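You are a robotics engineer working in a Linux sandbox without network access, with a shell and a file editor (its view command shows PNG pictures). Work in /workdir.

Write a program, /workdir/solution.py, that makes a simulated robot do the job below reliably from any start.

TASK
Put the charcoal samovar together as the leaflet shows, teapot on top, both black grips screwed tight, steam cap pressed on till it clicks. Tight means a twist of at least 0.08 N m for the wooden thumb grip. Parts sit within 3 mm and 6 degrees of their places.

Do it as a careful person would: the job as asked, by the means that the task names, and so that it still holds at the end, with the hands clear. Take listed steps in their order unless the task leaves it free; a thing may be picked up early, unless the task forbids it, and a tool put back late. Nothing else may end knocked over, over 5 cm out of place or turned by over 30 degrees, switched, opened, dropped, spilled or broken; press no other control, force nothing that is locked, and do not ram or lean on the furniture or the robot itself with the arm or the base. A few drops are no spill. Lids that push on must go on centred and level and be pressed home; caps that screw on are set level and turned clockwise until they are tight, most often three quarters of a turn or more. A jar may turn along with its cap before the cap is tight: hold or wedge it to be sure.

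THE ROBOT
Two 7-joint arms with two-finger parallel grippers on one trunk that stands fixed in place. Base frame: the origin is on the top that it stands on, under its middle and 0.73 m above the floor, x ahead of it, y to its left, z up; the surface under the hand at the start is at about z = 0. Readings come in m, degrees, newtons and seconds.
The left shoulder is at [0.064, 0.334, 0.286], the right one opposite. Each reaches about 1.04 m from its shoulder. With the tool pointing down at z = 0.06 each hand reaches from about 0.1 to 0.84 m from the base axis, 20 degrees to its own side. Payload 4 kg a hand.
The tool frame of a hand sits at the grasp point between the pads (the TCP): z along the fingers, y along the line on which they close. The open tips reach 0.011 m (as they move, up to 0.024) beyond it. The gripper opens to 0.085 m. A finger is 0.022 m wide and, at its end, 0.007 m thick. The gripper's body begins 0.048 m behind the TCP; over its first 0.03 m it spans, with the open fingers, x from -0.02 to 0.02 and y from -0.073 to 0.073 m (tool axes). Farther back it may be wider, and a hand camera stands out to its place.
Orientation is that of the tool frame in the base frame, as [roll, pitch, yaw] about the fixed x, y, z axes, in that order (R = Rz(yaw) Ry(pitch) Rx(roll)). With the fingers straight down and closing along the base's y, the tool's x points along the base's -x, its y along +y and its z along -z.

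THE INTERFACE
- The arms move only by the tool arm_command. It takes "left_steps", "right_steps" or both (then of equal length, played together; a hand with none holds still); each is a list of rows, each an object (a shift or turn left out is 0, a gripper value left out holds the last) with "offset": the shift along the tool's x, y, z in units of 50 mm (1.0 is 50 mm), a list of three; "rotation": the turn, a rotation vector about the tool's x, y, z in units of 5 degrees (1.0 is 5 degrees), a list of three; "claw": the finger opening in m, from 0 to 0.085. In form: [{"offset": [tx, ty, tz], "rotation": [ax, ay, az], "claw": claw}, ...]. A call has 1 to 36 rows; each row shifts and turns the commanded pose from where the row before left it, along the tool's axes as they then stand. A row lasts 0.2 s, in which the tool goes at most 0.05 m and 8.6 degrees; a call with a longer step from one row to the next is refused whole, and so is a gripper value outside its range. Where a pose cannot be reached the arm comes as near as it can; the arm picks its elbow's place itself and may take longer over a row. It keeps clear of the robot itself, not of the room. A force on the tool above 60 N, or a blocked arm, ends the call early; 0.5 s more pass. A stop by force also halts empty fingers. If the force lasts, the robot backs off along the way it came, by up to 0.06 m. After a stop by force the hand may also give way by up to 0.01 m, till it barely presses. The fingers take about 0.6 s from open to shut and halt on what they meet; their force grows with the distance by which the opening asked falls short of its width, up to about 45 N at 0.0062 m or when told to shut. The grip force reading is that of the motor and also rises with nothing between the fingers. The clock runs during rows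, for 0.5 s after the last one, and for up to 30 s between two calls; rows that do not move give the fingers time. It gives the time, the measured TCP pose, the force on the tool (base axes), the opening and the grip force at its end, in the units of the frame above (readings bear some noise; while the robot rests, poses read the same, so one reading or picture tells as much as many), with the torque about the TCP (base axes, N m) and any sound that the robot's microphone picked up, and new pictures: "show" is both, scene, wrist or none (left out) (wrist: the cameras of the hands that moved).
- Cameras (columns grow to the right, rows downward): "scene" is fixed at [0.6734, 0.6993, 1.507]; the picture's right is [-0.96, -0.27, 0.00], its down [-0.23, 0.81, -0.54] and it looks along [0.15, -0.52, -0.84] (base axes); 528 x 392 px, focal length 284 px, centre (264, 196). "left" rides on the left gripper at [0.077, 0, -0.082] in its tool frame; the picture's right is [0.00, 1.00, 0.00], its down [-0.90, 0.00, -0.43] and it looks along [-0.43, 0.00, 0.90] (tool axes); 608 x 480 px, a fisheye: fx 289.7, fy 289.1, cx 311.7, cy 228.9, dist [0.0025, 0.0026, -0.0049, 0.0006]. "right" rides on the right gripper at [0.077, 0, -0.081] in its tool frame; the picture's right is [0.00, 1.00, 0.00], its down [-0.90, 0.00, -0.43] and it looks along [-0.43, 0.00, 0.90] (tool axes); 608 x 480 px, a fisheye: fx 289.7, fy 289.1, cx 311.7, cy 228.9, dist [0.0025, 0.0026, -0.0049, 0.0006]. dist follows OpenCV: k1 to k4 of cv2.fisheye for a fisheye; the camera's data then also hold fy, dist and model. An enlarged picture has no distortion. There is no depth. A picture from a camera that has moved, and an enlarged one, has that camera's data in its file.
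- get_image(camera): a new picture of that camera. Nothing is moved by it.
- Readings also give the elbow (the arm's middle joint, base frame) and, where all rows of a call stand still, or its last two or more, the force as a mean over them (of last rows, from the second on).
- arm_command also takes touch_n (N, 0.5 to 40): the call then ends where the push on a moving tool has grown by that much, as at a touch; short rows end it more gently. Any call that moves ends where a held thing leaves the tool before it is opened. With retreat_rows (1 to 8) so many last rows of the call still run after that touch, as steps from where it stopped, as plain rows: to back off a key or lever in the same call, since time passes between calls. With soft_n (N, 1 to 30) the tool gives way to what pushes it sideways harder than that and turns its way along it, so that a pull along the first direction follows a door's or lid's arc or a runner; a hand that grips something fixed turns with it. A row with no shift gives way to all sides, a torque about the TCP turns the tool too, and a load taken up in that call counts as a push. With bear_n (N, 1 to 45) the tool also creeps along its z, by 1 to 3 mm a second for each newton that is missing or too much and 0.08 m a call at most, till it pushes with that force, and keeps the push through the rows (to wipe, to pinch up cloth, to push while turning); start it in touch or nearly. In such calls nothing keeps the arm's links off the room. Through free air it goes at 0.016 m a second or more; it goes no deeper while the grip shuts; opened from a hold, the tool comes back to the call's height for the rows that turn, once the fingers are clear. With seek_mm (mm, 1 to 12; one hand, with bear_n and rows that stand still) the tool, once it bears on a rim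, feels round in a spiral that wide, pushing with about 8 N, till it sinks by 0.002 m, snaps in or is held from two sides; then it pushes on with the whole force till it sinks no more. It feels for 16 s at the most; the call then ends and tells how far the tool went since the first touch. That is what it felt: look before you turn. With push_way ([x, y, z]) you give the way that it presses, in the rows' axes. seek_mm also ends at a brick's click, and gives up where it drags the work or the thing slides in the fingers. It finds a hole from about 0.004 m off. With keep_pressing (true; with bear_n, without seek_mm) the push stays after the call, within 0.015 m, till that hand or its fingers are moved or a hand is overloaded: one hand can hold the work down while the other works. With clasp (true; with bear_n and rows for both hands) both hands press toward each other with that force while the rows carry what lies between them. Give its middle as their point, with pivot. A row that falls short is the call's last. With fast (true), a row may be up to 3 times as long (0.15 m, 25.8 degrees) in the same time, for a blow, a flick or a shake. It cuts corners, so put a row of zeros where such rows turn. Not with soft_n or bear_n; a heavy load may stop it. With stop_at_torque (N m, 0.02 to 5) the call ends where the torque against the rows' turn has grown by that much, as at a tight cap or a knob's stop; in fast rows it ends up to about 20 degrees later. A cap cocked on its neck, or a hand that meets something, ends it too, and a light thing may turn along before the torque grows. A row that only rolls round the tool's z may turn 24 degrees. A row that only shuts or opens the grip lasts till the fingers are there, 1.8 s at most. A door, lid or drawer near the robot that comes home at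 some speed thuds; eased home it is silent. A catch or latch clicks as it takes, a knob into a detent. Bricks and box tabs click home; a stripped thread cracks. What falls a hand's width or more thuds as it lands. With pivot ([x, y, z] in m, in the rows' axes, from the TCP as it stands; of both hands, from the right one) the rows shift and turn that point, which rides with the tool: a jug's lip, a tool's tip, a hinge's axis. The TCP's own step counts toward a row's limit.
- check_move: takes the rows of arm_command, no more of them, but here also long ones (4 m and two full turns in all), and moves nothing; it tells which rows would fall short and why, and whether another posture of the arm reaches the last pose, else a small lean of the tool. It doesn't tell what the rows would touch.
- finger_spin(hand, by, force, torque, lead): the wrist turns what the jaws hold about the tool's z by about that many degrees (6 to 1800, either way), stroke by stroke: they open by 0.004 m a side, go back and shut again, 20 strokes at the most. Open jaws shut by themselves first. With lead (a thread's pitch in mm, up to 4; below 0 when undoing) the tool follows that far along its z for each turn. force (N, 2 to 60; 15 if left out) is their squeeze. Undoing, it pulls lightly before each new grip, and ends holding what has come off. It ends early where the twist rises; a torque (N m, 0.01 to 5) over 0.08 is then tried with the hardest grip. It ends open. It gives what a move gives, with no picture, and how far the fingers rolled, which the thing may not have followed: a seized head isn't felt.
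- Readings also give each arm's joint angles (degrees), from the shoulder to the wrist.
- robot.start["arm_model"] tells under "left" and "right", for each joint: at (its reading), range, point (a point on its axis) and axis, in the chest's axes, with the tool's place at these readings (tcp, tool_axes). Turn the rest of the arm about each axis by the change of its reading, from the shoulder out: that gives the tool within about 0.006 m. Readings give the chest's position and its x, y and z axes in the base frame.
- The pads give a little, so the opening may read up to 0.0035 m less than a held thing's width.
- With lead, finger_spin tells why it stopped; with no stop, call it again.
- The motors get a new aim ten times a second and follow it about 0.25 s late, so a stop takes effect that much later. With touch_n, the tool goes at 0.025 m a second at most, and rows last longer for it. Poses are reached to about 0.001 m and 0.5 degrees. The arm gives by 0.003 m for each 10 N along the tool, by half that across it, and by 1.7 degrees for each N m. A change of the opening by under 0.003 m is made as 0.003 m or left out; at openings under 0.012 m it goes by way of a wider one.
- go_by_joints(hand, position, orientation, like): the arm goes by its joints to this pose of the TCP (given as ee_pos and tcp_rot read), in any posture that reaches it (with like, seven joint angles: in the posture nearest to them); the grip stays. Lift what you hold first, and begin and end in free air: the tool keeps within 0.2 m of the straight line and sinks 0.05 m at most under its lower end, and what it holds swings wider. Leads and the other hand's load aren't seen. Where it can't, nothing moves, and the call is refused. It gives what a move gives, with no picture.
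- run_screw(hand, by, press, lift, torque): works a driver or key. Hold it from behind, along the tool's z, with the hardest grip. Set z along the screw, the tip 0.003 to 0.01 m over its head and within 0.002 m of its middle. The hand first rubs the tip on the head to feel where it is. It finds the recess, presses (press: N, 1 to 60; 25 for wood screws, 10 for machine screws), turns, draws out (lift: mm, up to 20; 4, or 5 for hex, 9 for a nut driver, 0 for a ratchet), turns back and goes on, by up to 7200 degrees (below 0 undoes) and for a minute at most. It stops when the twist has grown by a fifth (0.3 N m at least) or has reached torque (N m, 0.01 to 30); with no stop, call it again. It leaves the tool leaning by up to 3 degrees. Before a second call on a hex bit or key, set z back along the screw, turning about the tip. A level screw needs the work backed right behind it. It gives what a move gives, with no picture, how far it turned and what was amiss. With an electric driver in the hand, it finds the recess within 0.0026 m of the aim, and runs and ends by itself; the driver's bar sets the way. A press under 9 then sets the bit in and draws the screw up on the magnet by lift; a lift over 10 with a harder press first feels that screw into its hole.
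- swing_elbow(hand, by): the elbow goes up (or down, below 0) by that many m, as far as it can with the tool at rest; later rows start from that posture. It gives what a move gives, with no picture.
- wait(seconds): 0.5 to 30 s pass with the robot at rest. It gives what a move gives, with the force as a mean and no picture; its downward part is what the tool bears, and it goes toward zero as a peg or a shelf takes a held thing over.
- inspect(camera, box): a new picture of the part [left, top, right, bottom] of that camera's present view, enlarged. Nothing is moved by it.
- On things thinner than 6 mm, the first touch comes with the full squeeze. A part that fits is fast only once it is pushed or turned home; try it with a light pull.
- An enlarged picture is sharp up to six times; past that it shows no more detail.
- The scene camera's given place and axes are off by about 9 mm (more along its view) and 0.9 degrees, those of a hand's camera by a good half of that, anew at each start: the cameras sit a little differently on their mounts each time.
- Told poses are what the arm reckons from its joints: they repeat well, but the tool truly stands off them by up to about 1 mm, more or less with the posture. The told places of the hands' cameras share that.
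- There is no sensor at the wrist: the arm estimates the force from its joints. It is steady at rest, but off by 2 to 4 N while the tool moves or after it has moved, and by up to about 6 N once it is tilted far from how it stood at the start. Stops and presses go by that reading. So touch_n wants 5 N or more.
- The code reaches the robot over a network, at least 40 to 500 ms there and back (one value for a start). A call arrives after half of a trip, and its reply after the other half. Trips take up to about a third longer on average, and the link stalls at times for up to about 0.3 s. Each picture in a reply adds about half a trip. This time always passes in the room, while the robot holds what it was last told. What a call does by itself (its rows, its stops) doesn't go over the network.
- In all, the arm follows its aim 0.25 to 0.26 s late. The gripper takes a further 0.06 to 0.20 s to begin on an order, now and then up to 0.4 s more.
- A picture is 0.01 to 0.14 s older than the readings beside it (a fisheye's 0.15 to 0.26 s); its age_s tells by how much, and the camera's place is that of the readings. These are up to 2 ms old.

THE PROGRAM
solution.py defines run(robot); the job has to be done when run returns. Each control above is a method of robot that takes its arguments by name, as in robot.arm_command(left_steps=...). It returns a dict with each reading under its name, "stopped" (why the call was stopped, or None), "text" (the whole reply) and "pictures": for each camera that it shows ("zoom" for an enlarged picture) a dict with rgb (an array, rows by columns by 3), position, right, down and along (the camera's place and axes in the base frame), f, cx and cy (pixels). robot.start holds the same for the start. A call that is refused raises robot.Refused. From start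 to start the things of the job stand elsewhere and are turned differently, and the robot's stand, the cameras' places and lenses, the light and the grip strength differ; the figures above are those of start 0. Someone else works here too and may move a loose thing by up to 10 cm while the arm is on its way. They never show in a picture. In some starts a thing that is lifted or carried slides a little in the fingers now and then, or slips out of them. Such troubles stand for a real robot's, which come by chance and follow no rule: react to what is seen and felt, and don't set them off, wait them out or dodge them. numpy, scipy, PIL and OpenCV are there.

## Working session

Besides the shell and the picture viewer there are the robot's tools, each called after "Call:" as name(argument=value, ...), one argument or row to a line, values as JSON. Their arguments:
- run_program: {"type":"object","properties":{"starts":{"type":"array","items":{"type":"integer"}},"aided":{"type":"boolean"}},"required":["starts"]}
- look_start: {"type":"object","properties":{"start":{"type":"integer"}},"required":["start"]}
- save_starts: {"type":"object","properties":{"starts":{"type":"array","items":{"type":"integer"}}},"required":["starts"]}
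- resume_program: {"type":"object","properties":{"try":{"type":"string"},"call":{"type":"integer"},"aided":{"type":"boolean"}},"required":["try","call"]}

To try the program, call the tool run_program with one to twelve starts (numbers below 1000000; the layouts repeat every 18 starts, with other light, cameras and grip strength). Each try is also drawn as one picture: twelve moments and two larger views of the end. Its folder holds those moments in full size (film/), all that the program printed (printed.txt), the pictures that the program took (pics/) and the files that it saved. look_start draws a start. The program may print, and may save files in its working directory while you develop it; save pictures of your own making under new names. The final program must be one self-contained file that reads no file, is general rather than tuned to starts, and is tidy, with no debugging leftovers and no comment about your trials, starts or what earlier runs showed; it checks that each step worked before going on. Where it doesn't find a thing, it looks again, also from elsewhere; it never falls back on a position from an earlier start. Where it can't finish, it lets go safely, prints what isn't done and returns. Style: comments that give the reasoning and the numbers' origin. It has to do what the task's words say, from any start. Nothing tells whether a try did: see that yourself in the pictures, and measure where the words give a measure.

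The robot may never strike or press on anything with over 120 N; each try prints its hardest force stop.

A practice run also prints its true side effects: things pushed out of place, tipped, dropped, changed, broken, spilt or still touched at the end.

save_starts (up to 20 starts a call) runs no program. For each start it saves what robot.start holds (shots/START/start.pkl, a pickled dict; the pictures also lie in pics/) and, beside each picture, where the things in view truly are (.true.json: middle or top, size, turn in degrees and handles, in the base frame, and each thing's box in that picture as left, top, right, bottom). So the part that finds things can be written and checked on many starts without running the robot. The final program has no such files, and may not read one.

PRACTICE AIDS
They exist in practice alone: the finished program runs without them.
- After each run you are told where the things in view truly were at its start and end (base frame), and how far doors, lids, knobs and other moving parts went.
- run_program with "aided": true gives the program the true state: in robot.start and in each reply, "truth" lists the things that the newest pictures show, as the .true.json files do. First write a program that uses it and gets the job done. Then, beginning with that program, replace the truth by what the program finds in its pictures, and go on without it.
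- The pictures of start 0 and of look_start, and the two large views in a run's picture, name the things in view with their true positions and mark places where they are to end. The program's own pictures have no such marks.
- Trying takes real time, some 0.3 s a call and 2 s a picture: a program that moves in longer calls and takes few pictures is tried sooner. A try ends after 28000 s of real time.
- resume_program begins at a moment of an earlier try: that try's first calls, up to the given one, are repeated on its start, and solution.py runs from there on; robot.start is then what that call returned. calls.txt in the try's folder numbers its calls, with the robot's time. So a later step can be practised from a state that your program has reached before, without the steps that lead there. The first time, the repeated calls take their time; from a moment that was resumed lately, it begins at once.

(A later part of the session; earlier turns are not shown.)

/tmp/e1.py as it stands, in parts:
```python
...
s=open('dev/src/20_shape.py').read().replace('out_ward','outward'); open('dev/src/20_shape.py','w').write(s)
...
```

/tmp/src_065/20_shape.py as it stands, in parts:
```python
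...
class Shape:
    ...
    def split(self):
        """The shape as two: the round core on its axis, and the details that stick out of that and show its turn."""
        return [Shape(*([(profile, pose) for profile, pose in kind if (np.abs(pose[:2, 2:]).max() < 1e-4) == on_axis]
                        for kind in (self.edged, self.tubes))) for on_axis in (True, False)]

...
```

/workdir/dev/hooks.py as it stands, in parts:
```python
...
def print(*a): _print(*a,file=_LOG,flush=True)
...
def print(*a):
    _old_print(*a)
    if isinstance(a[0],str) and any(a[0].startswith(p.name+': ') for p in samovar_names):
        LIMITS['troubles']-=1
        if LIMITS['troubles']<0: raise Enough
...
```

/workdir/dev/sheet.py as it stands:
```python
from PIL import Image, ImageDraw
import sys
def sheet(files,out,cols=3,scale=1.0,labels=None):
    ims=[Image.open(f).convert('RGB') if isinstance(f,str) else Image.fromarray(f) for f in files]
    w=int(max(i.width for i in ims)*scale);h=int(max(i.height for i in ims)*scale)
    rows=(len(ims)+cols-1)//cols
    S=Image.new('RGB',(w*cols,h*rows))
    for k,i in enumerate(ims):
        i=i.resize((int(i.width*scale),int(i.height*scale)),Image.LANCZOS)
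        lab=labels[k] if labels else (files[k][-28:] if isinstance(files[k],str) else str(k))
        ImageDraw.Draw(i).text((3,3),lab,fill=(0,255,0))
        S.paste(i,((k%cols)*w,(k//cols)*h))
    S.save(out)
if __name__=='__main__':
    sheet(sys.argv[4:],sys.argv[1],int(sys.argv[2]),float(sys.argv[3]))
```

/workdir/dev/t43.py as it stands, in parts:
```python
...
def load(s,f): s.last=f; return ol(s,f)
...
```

Call:
run_program(
  starts=[978,979,980,981,982,983,984,985,987,988,989],
)

```text
start 978: the program ran to its end; ended at 886 s after 491 calls; force stops 0; side effects: none; picture: runs/071_start978/film.png
truly, at the start (base frame, m): charcoal samovar middle [0.511, -0.033, 0.112], turned 46.0 degrees; tap key middle [0.693, -0.187, 0.042], turned 118.0 degrees; ring cover middle [0.595, -0.305, 0.025], turned -40.0 degrees; chimney damper middle [0.424, -0.233, 0.025], turned -164.0 degrees; teapot crown middle [0.335, -0.101, 0.035], turned -125.0 degrees; brewing teapot middle [0.211, 0.036, 0.045], turned 82.0 degrees; leaf infuser middle [0.318, 0.312, 0.031], turned -168.0 degrees; teapot cover middle [0.305, 0.181, 0.027], turned 151.0 degrees; wooden thumb grip middle [0.727, -0.404, 0.025], turned -146.0 degrees; wooden thumb grip middle [0.779, -0.304, 0.025], turned 132.0 degrees; steam cap middle [0.858, -0.211, 0.021], turned 48.0 degrees; samovar leaflet middle [0.453, -0.523, 0.133], turned 145.0 degrees; samovar board middle [0.465, -0.046, 0.018], turned 135.0 degrees
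truly, at the end (base frame, m): charcoal samovar middle [0.512, -0.033, 0.112], turned 46.0 degrees; tap key middle [0.561, -0.08, 0.12], turned -134.0 degrees; ring cover middle [0.49, -0.011, 0.184], turned 46.0 degrees; chimney damper middle [0.49, -0.012, 0.217], turned -163.0 degrees; teapot crown middle [0.49, -0.012, 0.22], turned -124.0 degrees; brewing teapot middle [0.491, -0.012, 0.27], turned 46.0 degrees; leaf infuser middle [0.491, -0.012, 0.285], turned -164.0 degrees; teapot cover middle [0.49, -0.012, 0.311], turned 152.0 degrees; wooden thumb grip middle [0.452, -0.051, 0.196], turned -55.0 degrees; wooden thumb grip middle [0.528, 0.029, 0.196], turned 133.0 degrees; steam cap middle [0.53, -0.049, 0.192], turned 49.0 degrees; samovar leaflet middle [0.453, -0.523, 0.133], turned 145.0 degrees
brewing teapot: it is no longer where it was
The samovar is put together.

start 979: the program ran to its end; ended at 969 s after 456 calls; force stops 0; side effects: none; picture: runs/071_start979/film.png
truly, at the start (base frame, m): charcoal samovar middle [0.488, -0.152, 0.112], turned -141.0 degrees; tap key middle [0.658, -0.022, 0.042], turned -120.0 degrees; ring cover middle [0.636, -0.306, 0.025], turned 133.0 degrees; chimney damper middle [0.674, -0.468, 0.025], turned 66.0 degrees; teapot crown middle [0.235, 0.14, 0.035], turned -166.0 degrees; brewing teapot middle [0.315, -0.023, 0.045], turned 155.0 degrees; leaf infuser middle [0.44, 0.216, 0.031], turned -135.0 degrees; teapot cover middle [0.548, 0.053, 0.027], turned 76.0 degrees; wooden thumb grip middle [0.803, -0.21, 0.025], turned 106.0 degrees; wooden thumb grip middle [0.866, -0.277, 0.025], turned 174.0 degrees; steam cap middle [0.723, -0.101, 0.021], turned -95.0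 degrees; samovar board middle [0.515, -0.097, 0.018], turned 133.0 degrees
truly, at the end (base frame, m): charcoal samovar middle [0.488, -0.152, 0.112], turned -141.0 degrees; tap key middle [0.445, -0.098, 0.12], turned -141.0 degrees; ring cover middle [0.507, -0.175, 0.184], turned -140.0 degrees; teapot crown middle [0.508, -0.176, 0.22], turned -171.0 degrees; brewing teapot middle [0.507, -0.176, 0.27], turned -141.0 degrees; leaf infuser middle [0.507, -0.176, 0.285], turned -141.0 degrees; teapot cover middle [0.507, -0.176, 0.311], turned 71.0 degrees; wooden thumb grip middle [0.465, -0.21, 0.196], turned 101.0 degrees; wooden thumb grip middle [0.549, -0.139, 0.196], turned -176.0 degrees; steam cap middle [0.472, -0.132, 0.192], turned -100.0 degrees; samovar leaflet middle [0.447, -0.474, 0.133], turned 130.0 degrees
The samovar is put together.

start 980: the program ran to its end; ended at 1062 s after 534 calls; force stops 0; side effects: none; picture: runs/071_start980/film.png
truly, at the start (base frame, m): charcoal samovar middle [0.429, -0.067, 0.112], turned 134.0 degrees; tap key middle [0.392, -0.283, 0.008], turned 129.0 degrees; ring cover middle [0.598, -0.215, 0.025], turned -147.0 degrees; chimney damper middle [0.796, -0.335, 0.025], turned 166.0 degrees; teapot crown middle [0.434, 0.157, 0.035], turned 45.0 degrees; brewing teapot middle [0.23, 0.012, 0.045], turned 139.0 degrees; leaf infuser middle [0.306, 0.09, 0.031], turned 36.0 degrees; teapot cover middle [0.153, 0.168, 0.027], turned 59.0 degrees; wooden thumb grip middle [0.694, -0.289, 0.025], turned -100.0 degrees; wooden thumb grip middle [0.737, -0.381, 0.025], turned 127.0 degrees; steam cap middle [0.63, -0.056, 0.021], turned -123.0 degrees; samovar leaflet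 middle [0.365, -0.49, 0.133], turned 128.0 degrees; samovar board middle [0.454, -0.044, 0.018], turned 134.0 degrees
truly, at the end (base frame, m): charcoal samovar middle [0.429, -0.067, 0.112], turned 133.0 degrees; tap key middle [0.479, -0.02, 0.12], turned 133.0 degrees; ring cover middle [0.407, -0.087, 0.184], turned 134.0 degrees; teapot crown middle [0.407, -0.087, 0.22], turned 41.0 degrees; brewing teapot middle [0.408, -0.087, 0.27], turned 133.0 degrees; leaf infuser middle [0.407, -0.087, 0.285], turned 33.0 degrees; teapot cover middle [0.408, -0.087, 0.311], turned 57.0 degrees; wooden thumb grip middle [0.445, -0.127, 0.196], turned -86.0 degrees; wooden thumb grip middle [0.369, -0.047, 0.196], turned 156.0 degrees; steam cap middle [0.447, -0.049, 0.192], turned -124.0 degrees; samovar leaflet middle [0.365, -0.49, 0.133], turned 128.0 degrees
The samovar is put together.

start 981: the program ran to its end; ended at 1161 s after 515 calls; force stops 0; side effects: none; picture: runs/071_start981/film.png
truly, at the start (base frame, m): charcoal samovar middle [0.447, -0.095, 0.112], turned -53.0 degrees; tap key middle [0.772, -0.311, 0.042], turned 44.0 degrees; ring cover middle [0.579, -0.285, 0.025], turned 118.0 degrees; chimney damper middle [0.725, -0.132, 0.025], turned -107.0 degrees; teapot crown middle [0.482, 0.186, 0.03], turned -140.0 degrees; brewing teapot middle [0.194, 0.135, 0.045], turned -166.0 degrees; leaf infuser middle [0.298, -0.01, 0.031], turned 63.0 degrees; teapot cover middle [0.228, 0.304, 0.027], turned 139.0 degrees; wooden thumb grip middle [0.849, -0.246, 0.025], turned 0.0 degrees; wooden thumb grip middle [0.71, -0.379, 0.025], turned -103.0 degrees; steam cap middle [0.632, -0.021, 0.021], turned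 -56.0 degrees; samovar board middle [0.469, -0.053, 0.018], turned 136.0 degrees; samovar leaflet middle [0.429, -0.472, 0.133], turned 135.0 degrees
truly, at the end (base frame, m): charcoal samovar middle [0.445, -0.095, 0.112], turned -51.0 degrees; tap key middle [0.392, -0.139, 0.12], turned -49.0 degrees; ring cover middle [0.469, -0.076, 0.184], turned -52.0 degrees; teapot crown middle [0.469, -0.075, 0.22], turned -148.0 degrees; brewing teapot middle [0.469, -0.075, 0.27], turned -51.0 degrees; leaf infuser middle [0.47, -0.076, 0.285], turned 56.0 degrees; teapot cover middle [0.47, -0.076, 0.311], turned 133.0 degrees; wooden thumb grip middle [0.502, -0.119, 0.196], turned -36.0 degrees; wooden thumb grip middle [0.435, -0.032, 0.196], turned -65.0 degrees; steam cap middle [0.425, -0.11, 0.192], turned -47.0 degrees; samovar leaflet middle [0.429, -0.472, 0.133], turned 135.0 degrees
The samovar is put together.

start 982: the program ran to its end; ended at 1172 s after 536 calls; force stops 0; side effects: none; picture: runs/071_start982/film.png
truly, at the start (base frame, m): charcoal samovar middle [0.457, -0.019, 0.112], turned 64.0 degrees; tap key middle [0.533, -0.318, 0.042], turned 127.0 degrees; ring cover middle [0.63, -0.217, 0.025], turned 33.0 degrees; chimney damper middle [0.684, -0.425, 0.025], turned 31.0 degrees; teapot crown middle [0.156, 0.204, 0.035], turned -14.0 degrees; brewing teapot middle [0.254, 0.077, 0.045], turned -152.0 degrees; leaf infuser middle [0.346, 0.177, 0.031], turned 87.0 degrees; teapot cover middle [0.384, 0.261, 0.027], turned -147.0 degrees; wooden thumb grip middle [0.736, -0.295, 0.025], turned -111.0 degrees; wooden thumb grip middle [0.805, -0.311, 0.025], turned -142.0 degrees; steam cap middle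 [0.781, -0.39, 0.009], turned -86.0 degrees; samovar leaflet middle [0.454, -0.541, 0.133], turned 147.0 degrees; samovar board middle [0.457, -0.031, 0.018], turned 136.0 degrees
truly, at the end (base frame, m): charcoal samovar middle [0.457, -0.019, 0.112], turned 64.0 degrees; tap key middle [0.519, -0.048, 0.12], turned -115.0 degrees; ring cover middle [0.429, -0.005, 0.184], turned 64.0 degrees; teapot crown middle [0.43, -0.005, 0.22], turned -10.0 degrees; brewing teapot middle [0.43, -0.005, 0.27], turned 65.0 degrees; leaf infuser middle [0.43, -0.004, 0.285], turned 93.0 degrees; teapot cover middle [0.429, -0.004, 0.311], turned -147.0 degrees; wooden thumb grip middle [0.405, -0.055, 0.196], turned -124.0 degrees; wooden thumb grip middle [0.453, 0.044, 0.196], turned -137.0 degrees; steam cap middle [0.479, -0.029, 0.192], turned 138.0 degrees; samovar leaflet middle [0.454, -0.541, 0.133], turned 147.0 degrees
teapot cover: the fingers did not close on it
teapot cover: it is no longer where it was
The samovar is put together.

start 983: the program ran to its end; ended at 1103 s after 529 calls; force stops 0; side effects: none; picture: runs/071_start983/film.png
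truly, at the start (base frame, m): charcoal samovar middle [0.476, -0.045, 0.112], turned 131.0 degrees; tap key middle [0.701, -0.182, 0.042], turned 73.0 degrees; ring cover middle [0.572, -0.247, 0.025], turned 134.0 degrees; chimney damper middle [0.766, -0.36, 0.025], turned -1.0 degrees; teapot crown middle [0.28, 0.23, 0.035], turned 126.0 degrees; brewing teapot middle [0.203, 0.162, 0.045], turned 132.0 degrees; leaf infuser middle [0.263, 0.006, 0.031], turned -32.0 degrees; teapot cover middle [0.22, 0.34, 0.027], turned 53.0 degrees; wooden thumb grip middle [0.793, -0.184, 0.025], turned 92.0 degrees; wooden thumb grip middle [0.649, -0.159, 0.025], turned 165.0 degrees; steam cap middle [0.601, -0.422, 0.021], turned 168.0 degrees; samovar board middle [0.449, -0.04, 0.018], turned 134.0 degrees; samovar leaflet middle [0.403, -0.541, 0.133], turned 127.0 degrees
truly, at the end (base frame, m): charcoal samovar middle [0.476, -0.045, 0.112], turned 131.0 degrees; tap key middle [0.528, 0.0, 0.12], turned 131.0 degrees; ring cover middle [0.452, -0.066, 0.184], turned 131.0 degrees; teapot crown middle [0.453, -0.066, 0.22], turned 122.0 degrees; brewing teapot middle [0.453, -0.067, 0.27], turned 131.0 degrees; leaf infuser middle [0.452, -0.067, 0.285], turned -35.0 degrees; teapot cover middle [0.453, -0.067, 0.311], turned 50.0 degrees; wooden thumb grip middle [0.488, -0.107, 0.196], turned 57.0 degrees; wooden thumb grip middle [0.417, -0.024, 0.196], turned 143.0 degrees; steam cap middle [0.494, -0.03, 0.192], turned 164.0 degrees; samovar leaflet middle [0.403, -0.541, 0.133], turned 127.0 degrees
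right thumb grip: the fingers did not close on it
right thumb grip: it is no longer where it was
The samovar is put together.

start 984: the program ran to its end; ended at 1166 s after 509 calls; force stops 0; side effects: none; picture: runs/071_start984/film.png
truly, at the start (base frame, m): charcoal samovar middle [0.453, -0.073, 0.112], turned -135.0 degrees; tap key middle [0.703, -0.086, 0.042], turned 49.0 degrees; ring cover middle [0.609, -0.271, 0.025], turned 130.0 degrees; chimney damper middle [0.655, -0.486, 0.019], turned 109.0 degrees; teapot crown middle [0.619, 0.007, 0.035], turned 47.0 degrees; brewing teapot middle [0.381, 0.154, 0.045], turned 138.0 degrees; leaf infuser middle [0.169, 0.347, 0.025], turned -33.0 degrees; teapot cover middle [0.233, 0.161, 0.027], turned 115.0 degrees; wooden thumb grip middle [0.755, -0.261, 0.025], turned -41.0 degrees; wooden thumb grip middle [0.656, -0.143, 0.025], turned 44.0 degrees; steam cap middle [0.793, -0.239, 0.021], turned 148.0 degrees; samovar board middle [0.456, -0.039, 0.018], turned 135.0 degrees; samovar leaflet middle [0.472, -0.543, 0.133], turned 138.0 degrees
truly, at the end (base frame, m): charcoal samovar middle [0.453, -0.073, 0.112], turned -135.0 degrees; tap key middle [0.405, -0.024, 0.12], turned 45.0 degrees; ring cover middle [0.474, -0.095, 0.184], turned -135.0 degrees; teapot crown middle [0.474, -0.094, 0.22], turned 44.0 degrees; brewing teapot middle [0.475, -0.095, 0.27], turned -136.0 degrees; leaf infuser middle [0.474, -0.095, 0.285], turned -54.0 degrees; teapot cover middle [0.474, -0.096, 0.311], turned 115.0 degrees; wooden thumb grip middle [0.513, -0.056, 0.196], turned -41.0 degrees; wooden thumb grip middle [0.436, -0.134, 0.196], turned 120.0 degrees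; steam cap middle [0.435, -0.056, 0.192], turned 104.0 degrees; samovar leaflet middle [0.472, -0.543, 0.133], turned 138.0 degrees
The samovar is put together.

start 985: the program ran to its end; ended at 1186 s after 651 calls; force stops 0; side effects: none; picture: runs/071_start985/film.png
truly, at the start (base frame, m): charcoal samovar middle [0.432, -0.063, 0.112], turned 135.0 degrees; tap key middle [0.769, -0.333, 0.042], turned -152.0 degrees; ring cover middle [0.583, -0.244, 0.025], turned 135.0 degrees; chimney damper middle [0.834, -0.225, 0.025], turned -144.0 degrees; teapot crown middle [0.284, 0.332, 0.035], turned -178.0 degrees; brewing teapot middle [0.287, 0.117, 0.045], turned 146.0 degrees; leaf infuser middle [0.506, 0.095, 0.031], turned 20.0 degrees; teapot cover middle [0.462, 0.209, 0.021], turned -24.0 degrees; wooden thumb grip middle [0.719, -0.22, 0.025], turned 100.0 degrees; wooden thumb grip middle [0.771, -0.244, 0.025], turned -32.0 degrees; steam cap middle [0.404, -0.262, 0.009], turned 114.0 degrees; samovar board middle [0.456, -0.039, 0.018], turned 135.0 degrees
truly, at the end (base frame, m): charcoal samovar middle [0.434, -0.058, 0.112], turned 132.0 degrees; tap key middle [0.485, -0.012, 0.12], turned 132.0 degrees; ring cover middle [0.411, -0.079, 0.184], turned 131.0 degrees; teapot crown middle [0.412, -0.078, 0.22], turned -180.0 degrees; brewing teapot middle [0.413, -0.079, 0.27], turned 132.0 degrees; leaf infuser middle [0.412, -0.079, 0.285], turned 17.0 degrees; teapot cover middle [0.412, -0.079, 0.311], turned -38.0 degrees; wooden thumb grip middle [0.448, -0.12, 0.196], turned 97.0 degrees; wooden thumb grip middle [0.375, -0.038, 0.196], turned -79.0 degrees; steam cap middle [0.453, -0.043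, 0.192], turned -67.0 degrees; samovar leaflet middle [0.404, -0.526, 0.133], turned 134.0 degrees
tap key: the right arm was stopped (stopped in row 10 (right hand): the held thing left the tool; the commanded pose is now the measured one)
tap key: it is no longer where it was
left thumb grip: the samovar has shifted under the hand
chimney damper: the right arm was stopped (stopped in row 7 (right hand): the held thing left the tool; the commanded pose is now the measured one)
The samovar is put together.

start 987: the program ran to its end; ended at 995 s after 507 calls; force stops 0; side effects: none; picture: runs/071_start987/film.png
truly, at the start (base frame, m): charcoal samovar middle [0.408, -0.029, 0.112], turned -149.0 degrees; tap key middle [0.743, -0.257, 0.042], turned -156.0 degrees; ring cover middle [0.576, -0.177, 0.025], turned 41.0 degrees; chimney damper middle [0.76, -0.325, 0.025], turned 101.0 degrees; teapot crown middle [0.501, 0.146, 0.035], turned 77.0 degrees; brewing teapot middle [0.259, 0.18, 0.045], turned 6.0 degrees; leaf infuser middle [0.161, 0.306, 0.031], turned 39.0 degrees; teapot cover middle [0.349, 0.322, 0.02], turned -137.0 degrees; wooden thumb grip middle [0.681, -0.059, 0.025], turned -121.0 degrees; wooden thumb grip middle [0.761, -0.143, 0.025], turned 34.0 degrees; steam cap middle [0.614, -0.323, 0.021], turned 54.0 degrees; samovar leaflet middle [0.403, -0.451, 0.133], turned 141.0 degrees; samovar board middle [0.443, -0.024, 0.018], turned 135.0 degrees
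truly, at the end (base frame, m): charcoal samovar middle [0.405, -0.031, 0.112], turned -148.0 degrees; tap key middle [0.368, 0.028, 0.12], turned -150.0 degrees; ring cover middle [0.421, -0.056, 0.184], turned -149.0 degrees; teapot crown middle [0.421, -0.057, 0.22], turned 77.0 degrees; brewing teapot middle [0.42, -0.057, 0.27], turned -148.0 degrees; leaf infuser middle [0.42, -0.057, 0.285], turned 56.0 degrees; teapot cover middle [0.421, -0.057, 0.311], turned -147.0 degrees; wooden thumb grip middle [0.468, -0.028, 0.196], turned -120.0 degrees; wooden thumb grip middle [0.374, -0.085, 0.196], turned 35.0 degrees; samovar leaflet middle [0.403, -0.451, 0.133], turned 141.0 degrees
The samovar is put together.

start 988: the program ran to its end; ended at 1025 s after 522 calls; force stops 0; side effects: none; picture: runs/071_start988/film.png
truly, at the start (base frame, m): charcoal samovar middle [0.509, -0.014, 0.112], turned -44.0 degrees; tap key middle [0.762, -0.314, 0.042], turned 116.0 degrees; ring cover middle [0.626, -0.222, 0.025], turned 137.0 degrees; chimney damper middle [0.551, -0.296, 0.025], turned -42.0 degrees; teapot crown middle [0.295, 0.36, 0.035], turned 92.0 degrees; brewing teapot middle [0.214, 0.127, 0.045], turned 126.0 degrees; leaf infuser middle [0.398, 0.109, 0.031], turned 112.0 degrees; teapot cover middle [0.17, 0.331, 0.021], turned 113.0 degrees; wooden thumb grip middle [0.816, -0.255, 0.025], turned 155.0 degrees; wooden thumb grip middle [0.648, -0.083, 0.025], turned -36.0 degrees; steam cap middle [0.77, -0.206, 0.021], turned -72.0 degrees; samovar leaflet middle [0.423, -0.474, 0.133], turned 120.0 degrees; samovar board middle [0.491, -0.021, 0.018], turned 137.0 degrees
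truly, at the end (base frame, m): charcoal samovar middle [0.509, -0.014, 0.112], turned -44.0 degrees; tap key middle [0.461, -0.062, 0.12], turned 135.0 degrees; ring cover middle [0.53, 0.008, 0.184], turned -45.0 degrees; chimney damper middle [0.531, 0.009, 0.217], turned -42.0 degrees; teapot crown middle [0.531, 0.008, 0.22], turned 93.0 degrees; brewing teapot middle [0.531, 0.008, 0.27], turned -44.0 degrees; leaf infuser middle [0.532, 0.007, 0.285], turned 116.0 degrees; teapot cover middle [0.531, 0.007, 0.311], turned 57.0 degrees; wooden thumb grip middle [0.569, -0.031, 0.196], turned 139.0 degrees; wooden thumb grip middle [0.491, 0.047, 0.196], turned -35.0 degrees; steam cap middle [0.492, -0.031, 0.192], turned -28.0 degrees; samovar leaflet middle [0.423, -0.474, 0.133], turned 120.0 degrees
teapot crown: the left arm was stopped (stopped in row 7 (left hand): the held thing left the tool; the commanded pose is now the measured one)
The samovar is put together.

start 989: the program ran to its end; ended at 1264 s after 567 calls; force stops 0; side effects: none; picture: runs/071_start989/film.png
truly, at the start (base frame, m): charcoal samovar middle [0.436, -0.06, 0.112], turned 133.0 degrees; tap key middle [0.606, 0.065, 0.03], turned -91.0 degrees; ring cover middle [0.563, -0.229, 0.025], turned -124.0 degrees; chimney damper middle [0.697, -0.419, 0.025], turned -90.0 degrees; teapot crown middle [0.47, 0.152, 0.035], turned 147.0 degrees; brewing teapot middle [0.283, 0.09, 0.045], turned 169.0 degrees; leaf infuser middle [0.329, 0.32, 0.031], turned -119.0 degrees; teapot cover middle [0.365, 0.23, 0.027], turned 166.0 degrees; wooden thumb grip middle [0.792, -0.162, 0.025], turned -136.0 degrees; wooden thumb grip middle [0.54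, -0.416, 0.013], turned 88.0 degrees; steam cap middle [0.684, -0.195, 0.021], turned -138.0 degrees; samovar board middle [0.461, -0.036, 0.018], turned 133.0 degrees
truly, at the end (base frame, m): charcoal samovar middle [0.436, -0.059, 0.112], turned 133.0 degrees; tap key middle [0.486, -0.013, 0.12], turned -47.0 degrees; ring cover middle [0.413, -0.08, 0.184], turned 133.0 degrees; teapot crown middle [0.414, -0.081, 0.22], turned 146.0 degrees; brewing teapot middle [0.414, -0.081, 0.27], turned 134.0 degrees; leaf infuser middle [0.414, -0.08, 0.285], turned -119.0 degrees; teapot cover middle [0.413, -0.081, 0.311], turned 149.0 degrees; wooden thumb grip middle [0.375, -0.04, 0.196], turned -167.0 degrees; wooden thumb grip middle [0.451, -0.12, 0.196], turned 7.0 degrees; steam cap middle [0.453, -0.042, 0.192], turned -140.0 degrees; samovar leaflet middle [0.397, -0.509, 0.133], turned 151.0 degrees
chimney damper: it is no longer where it was
The samovar is put together.
```

```bash
cd /workdir; cat /tmp/chk2.py 2>/dev/null | head -40; ls runs/071_start987/pics | tail -5; ls runs/071_start987/film; sed -n 1,5p runs/071_start987/calls.txt | cut -c1-200
```

```text
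import numpy as np
R={901:[(0.404,-0.016,-127),(0.349,0.026,-127),(0.43,-0.033,-127),(0.43,-0.035),(0.43,-0.034,-127),(0.43,-0.035),(0.43,-0.034),(0.397,-0.077),(0.463,0.011),(0.386,0.0)],
902:[(0.481,-0.018,-135),(0.432,0.031,-135),(0.503,-0.039,-135),(0.504,-0.039),(0.504,-0.039,-135),(0.503,-0.039),(0.503,-0.04),(0.464,-0.078),(0.542,-0.001),(0.465,0.0)],
909:[(0.447,-0.095,-53),(0.393,-0.137,-53),(0.471,-0.077,-53),(0.472,-0.077),(0.472,-0.076,-52),(0.472,-0.077),(0.472,-0.076),(0.504,-0.121),(0.438,-0.034),(0.427,-0.111)],
911:[(0.476,-0.045,131),(0.528,0.0,130),(0.452,-0.065,130),(0.453,-0.065),(0.453,-0.064,131),(0.452,-0.064),(0.453,-0.064),(0.416,-0.023),(0.487,-0.107),(0.494,-0.029)],
912:[(0.453,-0.074,-136),(0.404,-0.025,45),(0.475,-0.096,-137),(0.475,-0.096),(0.475,-0.096,-136),(0.475,-0.096),(0.475,-0.096),(0.515,-0.058),(0.435,-0.133),(0.437,-0.056)],
913:[(0.432,-0.063,135),(0.481,-0.015,135),(0.409,-0.085,134),(0.41,-0.086),(0.41,-0.085,134),(0.409,-0.085),(0.409,-0.085),(0.448,-0.125),(0.371,-0.046),(0.449,-0.047)],
914:[(0.454,-0.07,134),(0.504,-0.023,134),(0.431,-0.092,134),(0.432,-0.093),(0.431,-0.093,134),(0.432,-0.093),(0.432,-0.093),(0.469,-0.132),(0.393,-0.053),(0.47,-0.054)],
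915:[(0.407,-0.029,-149),(0.373,0.031,-149),(0.423,-0.054,-149),(0.423,-0.055),(0.423,-0.055,-149),(0.423,-0.054),(0.423,-0.054),(0.47,-0.026),(0.375,-0.082)],
916:[(0.511,-0.015,-44),(0.463,-0.065,135),(0.532,0.007,-44),(0.533,0.007),(0.533,0.007,-43),(0.533,0.005),(0.533,0.006),(0.572,-0.032),(0.493,0.045),(0.494,-0.033)],
917:[(0.436,-0.06,133),(0.486,-0.012,-46),(0.414,-0.081,134),(0.413,-0.08),(0.414,-0.081,134),(0.413,-0.081),(0.414,-0.08),(0.376,-0.041),(0.452,-0.12),(0.454,-0.043)],
918:[(0.456,-0.102,135),(0.505,-0.053,-45),(0.435,-0.124,135),(0.434,-0.124),(0.434,-0.124,135),(0.434,-0.124),(0.434,-0.123),(0.396,-0.085),(0.474,-0.163),(0.474,-0.085)],
921:[(0.43,-0.048,137),(0.477,0.002,-43),(0.409,-0.07,137),(0.408,-0.07),(0.409,-0.07,137),(0.409,-0.07),(0.409,-0.07),(0.449,-0.108),(0.368,-0.033),(0.446,-0.03)],
922:[(0.451,-0.069,-141),(0.408,-0.016,42),(0.471,-0.093,-140),(0.471,-0.093),(0.471,-0.093,-141),(0.471,-0.095),(0.471,-0.094),(0.513,-0.057),(0.428,-0.128),(0.435,-0.05)],
925:[(0.487,-0.152,-141),(0.445,-0.098,-141),(0.506,-0.175,-142),(0.507,-0.176),(0.507,-0.175,-141),(0.507,-0.175),(0.507,-0.175),(0.463,-0.209),(0.55,-0.141),(0.472,-0.132)],
926:[(0.429,-0.067,134),(0.478,-0.019,135),(0.407,-0.089,134),(0.407,-0.089),(0.407,-0.09,134),(0.407,-0.09),(0.407,-0.09),(0.445,-0.128),(0.368,-0.049),(0.446,-0.05)]}
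names='key cover crown pot inf lid g g cap'.split()
for k,r in R.items():
    y=np.radians(r[0][2]); ex=np.array([np.cos(y),np.sin(y)]); ey=np.array([-ex[1],ex[0]]); ax=np.array(r[0][:2])+0.0305*ey
    want=[[(0,-100)],[(0,0)],[(0,0)],[(0,0)],[(0,0)],[(0,0)],[(55,0),(-55,0)],[(55,0),(-55,0)],[(0,-55)]]
    out=[]
    for n,p,w in zip(names,r[1:],want):
        d=(np.array(p[:2])-ax)*1e3; l=np.array([d@ex,d@ey]); e=min(np.linalg.norm(l-q) for q in w)
        m=180 if n=='key' else 360
        out.append('%s %.1f'%(n,e)+(' %d°'%((p[2]-r[0][2]+m/2)%m-m/2) if len(p)>2 else ''))
    print(k,' | '.join(out))
549_zoom.png
552_zoom.json
552_zoom.png
555_zoom.json
555_zoom.png
00_0s.png
01_54s.png
02_83s.png
03_129s.png
04_181s.png
05_224s.png
06_313s.png
07_390s.png
08_557s.png
09_769s.png
10_857s.png
11_995s.png
1 4.3 s arm_command
2 13.9 s go_by_joints
3 16.6 s arm_command
4 25.6 s go_by_joints
5 25.8 s get_image
```

View /workdir/runs/071_start987/film.png

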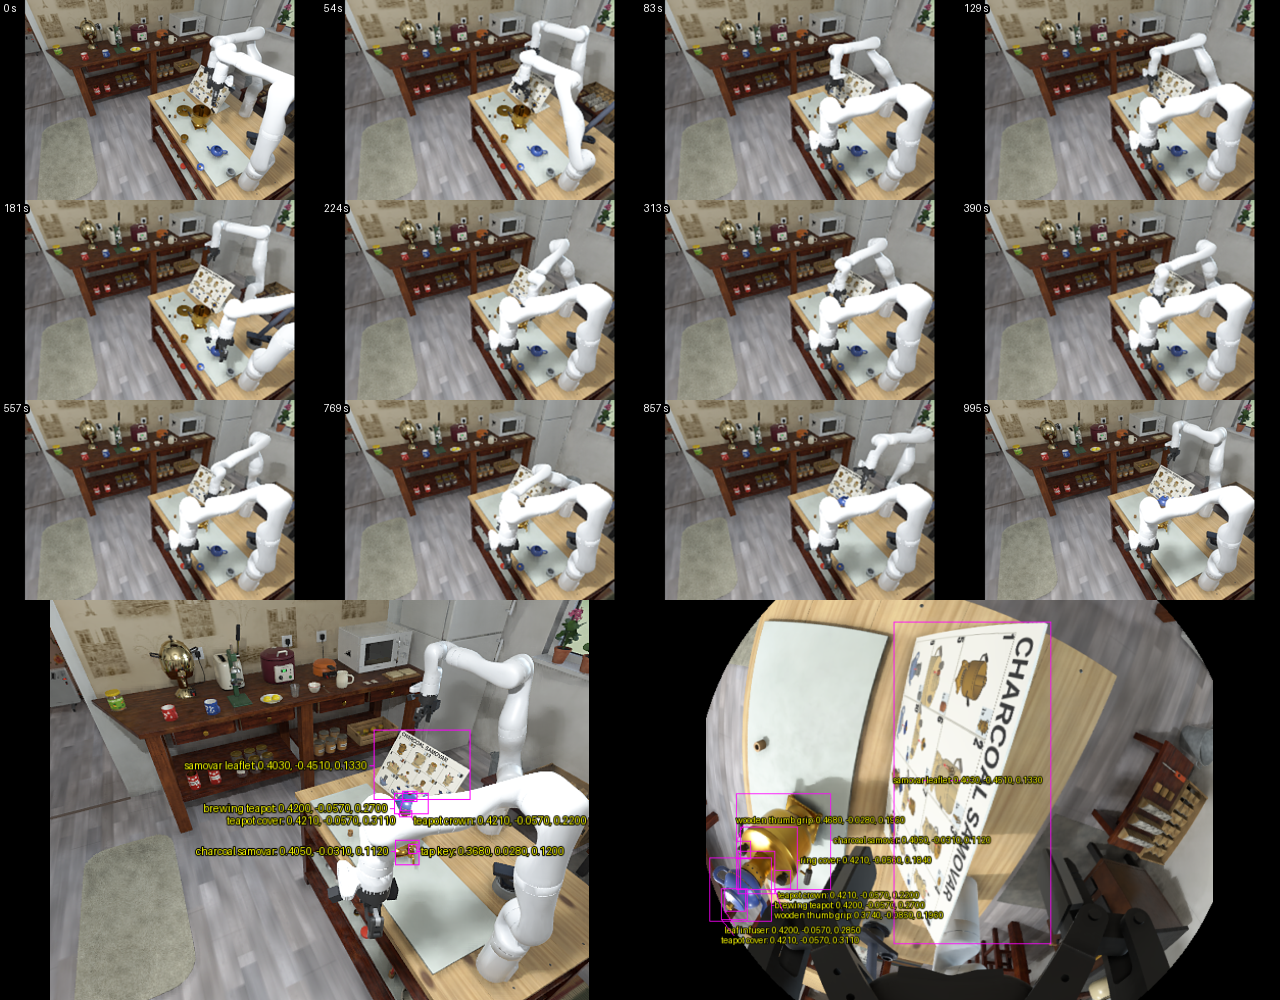

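```bash
cd /workdir && cat > /tmp/chk3.py <<'EOF'
import numpy as np
R={978:[(0.512,-0.033,46),(0.561,-0.08,-134),(0.49,-0.011,46),(0.49,-0.012),(0.491,-0.012,46),(0.491,-0.012),(0.49,-0.012),(0.452,-0.051),(0.528,0.029),(0.53,-0.049)],
979:[(0.488,-0.152,-141),(0.445,-0.098,-141),(0.507,-0.175,-140),(0.508,-0.176),(0.507,-0.176,-141),(0.507,-0.176),(0.507,-0.176),(0.465,-0.21),(0.549,-0.139),(0.472,-0.132)],
980:[(0.429,-0.067,133),(0.479,-0.02,133),(0.407,-0.087,134),(0.407,-0.087),(0.408,-0.087,133),(0.407,-0.087),(0.408,-0.087),(0.445,-0.127),(0.369,-0.047),(0.447,-0.049)],
981:[(0.445,-0.095,-51),(0.392,-0.139,-49),(0.469,-0.076,-52),(0.469,-0.075),(0.469,-0.075,-51),(0.47,-0.076),(0.47,-0.076),(0.502,-0.119),(0.435,-0.032),(0.425,-0.11)],
982:[(0.457,-0.019,64),(0.519,-0.048,-115),(0.429,-0.005,64),(0.43,-0.005),(0.43,-0.005,65),(0.43,-0.004),(0.429,-0.004),(0.405,-0.055),(0.453,0.044),(0.479,-0.029)],
983:[(0.476,-0.045,131),(0.528,0.0,131),(0.452,-0.066,131),(0.453,-0.066),(0.453,-0.067,131),(0.452,-0.067),(0.453,-0.067),(0.488,-0.107),(0.417,-0.024),(0.494,-0.03)],
984:[(0.453,-0.073,-135),(0.405,-0.024,45),(0.474,-0.095,-135),(0.474,-0.094),(0.475,-0.095,-136),(0.474,-0.095),(0.474,-0.096),(0.513,-0.056),(0.436,-0.134),(0.435,-0.056)],
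985:[(0.434,-0.058,132),(0.485,-0.012,132),(0.411,-0.079,131),(0.412,-0.078),(0.413,-0.079,132),(0.412,-0.079),(0.412,-0.079),(0.448,-0.12),(0.375,-0.038),(0.453,-0.043)],
987:[(0.405,-0.031,-148),(0.368,0.028,-150),(0.421,-0.056,-149),(0.421,-0.057),(0.42,-0.057,-148),(0.42,-0.057),(0.421,-0.057),(0.468,-0.028),(0.374,-0.085)],
988:[(0.509,-0.014,-44),(0.461,-0.062,135),(0.53,0.008,-45),(0.531,0.008),(0.531,0.008,-44),(0.532,0.007),(0.531,0.007),(0.569,-0.031),(0.491,0.047),(0.492,-0.031)],
989:[(0.436,-0.059,133),(0.486,-0.013,-47),(0.413,-0.08,133),(0.414,-0.081),(0.414,-0.081,134),(0.414,-0.08),(0.413,-0.081),(0.375,-0.04),(0.451,-0.12),(0.453,-0.042)]}
EOF
sed -n '/^names=/,$p' /tmp/chk2.py > /tmp/chktail.py; cat /tmp/chk3.py /tmp/chktail.py | python -; cat runs/071_start987/pics/555_zoom.json | head -c 900; grep -c finger_spin runs/071_*/calls.txt; grep -n finger_spin runs/071_start985/calls.txt
```

```text
978 key 1.6 0° | cover 0.8 0° | crown 0.2 | pot 1.0 0° | inf 1.0 | lid 0.2 | g 0.4 | g 1.3 | cap 1.1
979 key 0.7 0° | cover 0.7 1° | crown 0.9 | pot 0.4 0° | inf 0.4 | lid 0.4 | g 0.6 | g 2.3 | cap 1.1
980 key 0.9 0° | cover 0.9 1° | crown 0.9 | pot 1.5 0° | inf 0.9 | lid 1.5 | g 1.3 | g 0.6 | cap 1.3
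981 key 1.0 2° | cover 0.4 -1° | crown 0.9 | pot 0.9 0° | inf 1.3 | lid 1.3 | g 1.4 | g 1.4 | cap 1.0
982 key 1.5 1° | cover 0.9 0° | crown 0.8 | pot 0.8 1° | inf 1.7 | lid 1.7 | g 0.5 | g 0.7 | cap 0.7
983 key 0.7 0° | cover 1.4 0° | crown 1.0 | pot 2.0 0° | inf 2.2 | lid 2.0 | g 1.2 | g 0.5 | cap 1.2
984 key 1.2 0° | cover 0.7 0° | crown 0.8 | pot 0.6 -1° | inf 0.7 | lid 1.5 | g 0.6 | g 0.6 | cap 0.7
985 key 0.8 0° | cover 0.7 -1° | crown 0.8 | pot 1.8 0° | inf 0.9 | lid 0.9 | g 0.7 | g 0.7 | cap 1.6
987 key 0.2 -2° | cover 0.9 -1° | crown 0.2 | pot 1.2 0° | inf 1.2 | lid 0.2 | g 0.3 | g 1.1
988 key 2.0 -1° | cover 0.2 -1° | crown 0.8 | pot 0.8 0° | inf 2.0 | lid 1.2 | g 1.0 | g 0.9 | cap 0.6
989 key 1.6 0° | cover 0.7 0° | crown 1.2 | pot 1.2 1° | inf 0.4 | lid 1.4 | g 1.3 | g 0.2 | cap 1.0
{"position": [0.3796, 0.0588, 0.2767], "right": [-0.9636, -0.267, -0.0132], "down": [-0.2593, 0.9219, 0.288], "along": [-0.0646, 0.2809, -0.9575], "f": 734.4, "cx": 160.1, "cy": 723.7, "age_s": 0.207}runs/071_start978/calls.txt:2
runs/071_start979/calls.txt:2
runs/071_start980/calls.txt:3
runs/071_start981/calls.txt:5
runs/071_start982/calls.txt:2
runs/071_start983/calls.txt:4
runs/071_start984/calls.txt:2
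runs/071_start985/calls.txt:3
runs/071_start987/calls.txt:3
runs/071_start988/calls.txt:2
runs/071_start989/calls.txt:2
251:251 506.9 s finger_spin
269:269 540.6 s finger_spin
336:336 702.1 s finger_spin
```

```bash
cd /workdir && cat > /tmp/hid.py <<'EOF'
import json,glob,sys,subprocess
run=sys.argv[1]
out=[]
def aimed(k,p,fmin):
    fs=[]
    for f in sorted(glob.glob('runs/%s_start%d/pics/*_zoom.json'%(run,k)),key=lambda f:int(f.split('/')[-1].split('_')[0])):
        j=json.load(open(f)); d=np.array(p)-j['position']; z=d@j['along']
        u=np.array([d@j['right'],d@j['down']])/z*j['f']+[j['cx'],j['cy']]
        if j['f']>fmin and np.linalg.norm(u-304)<70: fs.append(f[:-4]+'png')
    return fs
for k,r in R.items():
    fs=aimed(k,(*r[3],0.217),1250); out.append(fs[-1] if len(fs)<3 else fs[-2])
    if len(r)<10:
        y=np.radians(r[0][2]-90); out.append(aimed(k,(r[2][0]+.055*np.cos(y),r[2][1]+.055*np.sin(y),.192),1250)[-1])
subprocess.run(['python','dev/sheet.py','/tmp/s.jpg','4','0.5',*out])
EOF
cat /tmp/chk3.py /tmp/hid.py | python - 071
```

```text
(no output)
```

View /tmp/s.jpg

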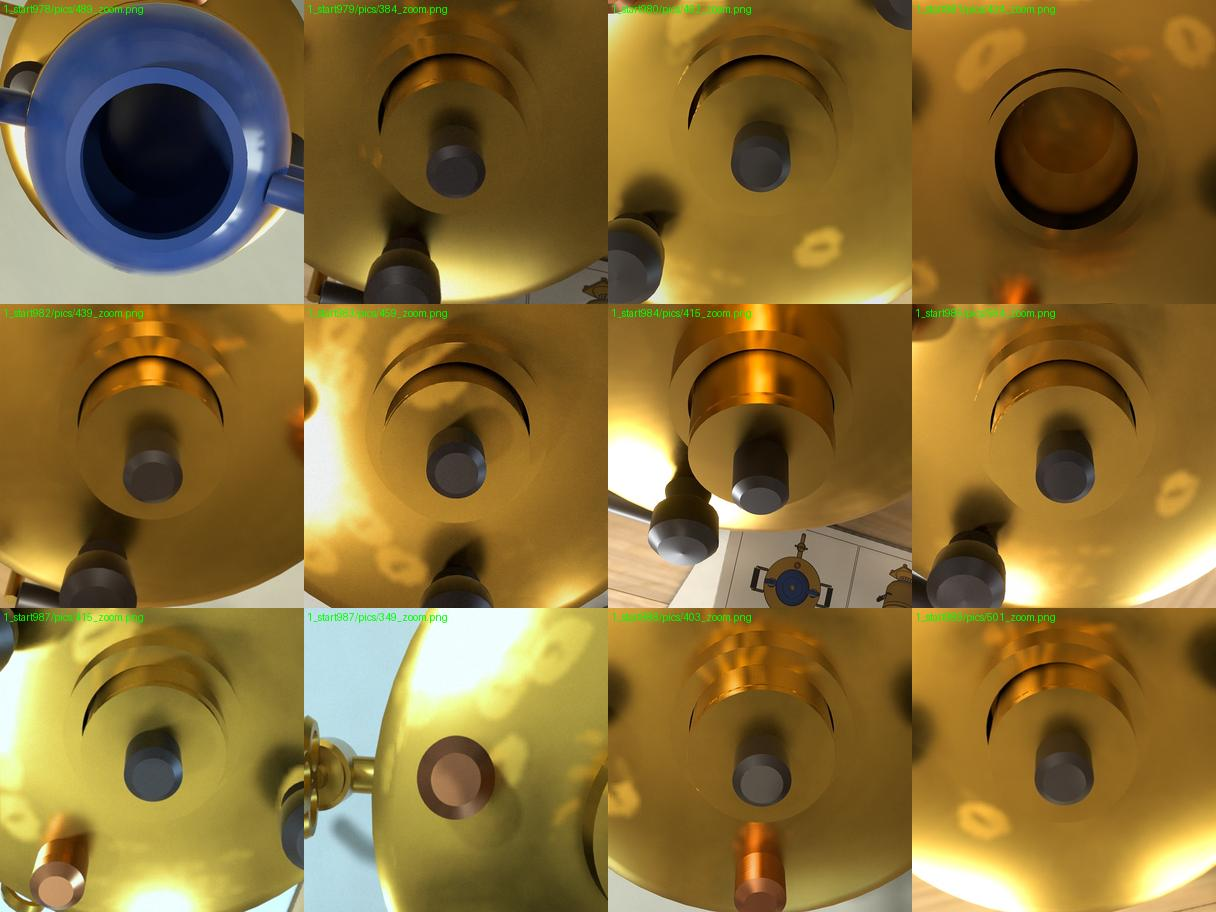

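```bash
cd /workdir && python dev/sheet.py /tmp/s.jpg 5 0.42 $(ls runs/071_start981/pics/*_zoom.png | awk -F/ '{n=$NF+0} n>424 && n<470' | head -10)
```

```text
(no output)
```

View /tmp/s.jpg

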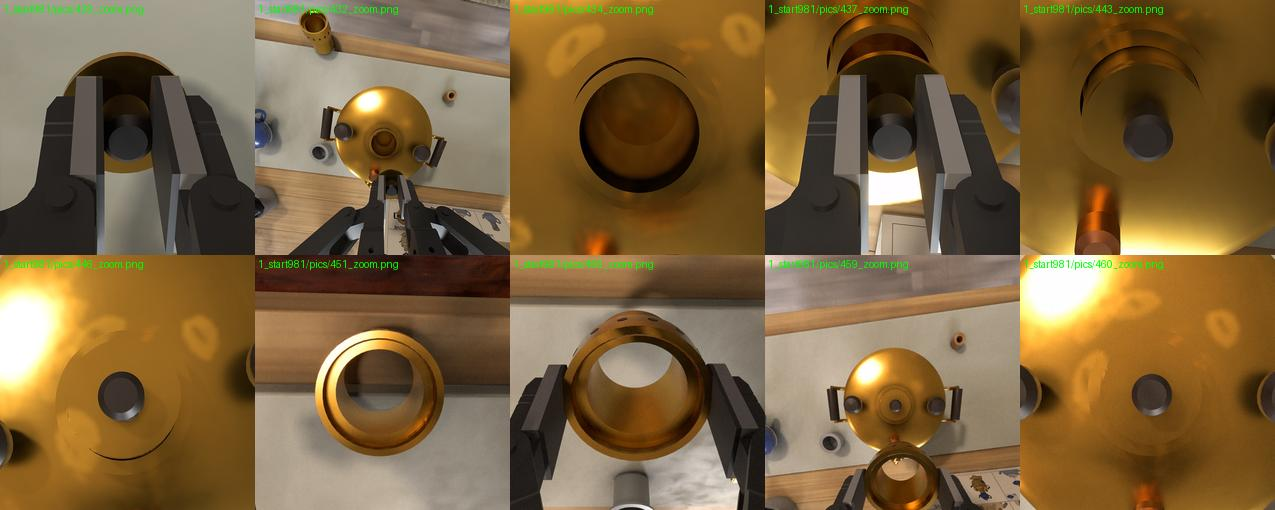

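```bash
cd /workdir; cmp solution.py dev/final_071.py && python -c "print([n%18 for n in (990,991,992,993,994,995,986,50005,120009,360004,720005)])"
```

```text
[0, 1, 2, 3, 4, 5, 14, 1, 3, 4, 5]
```

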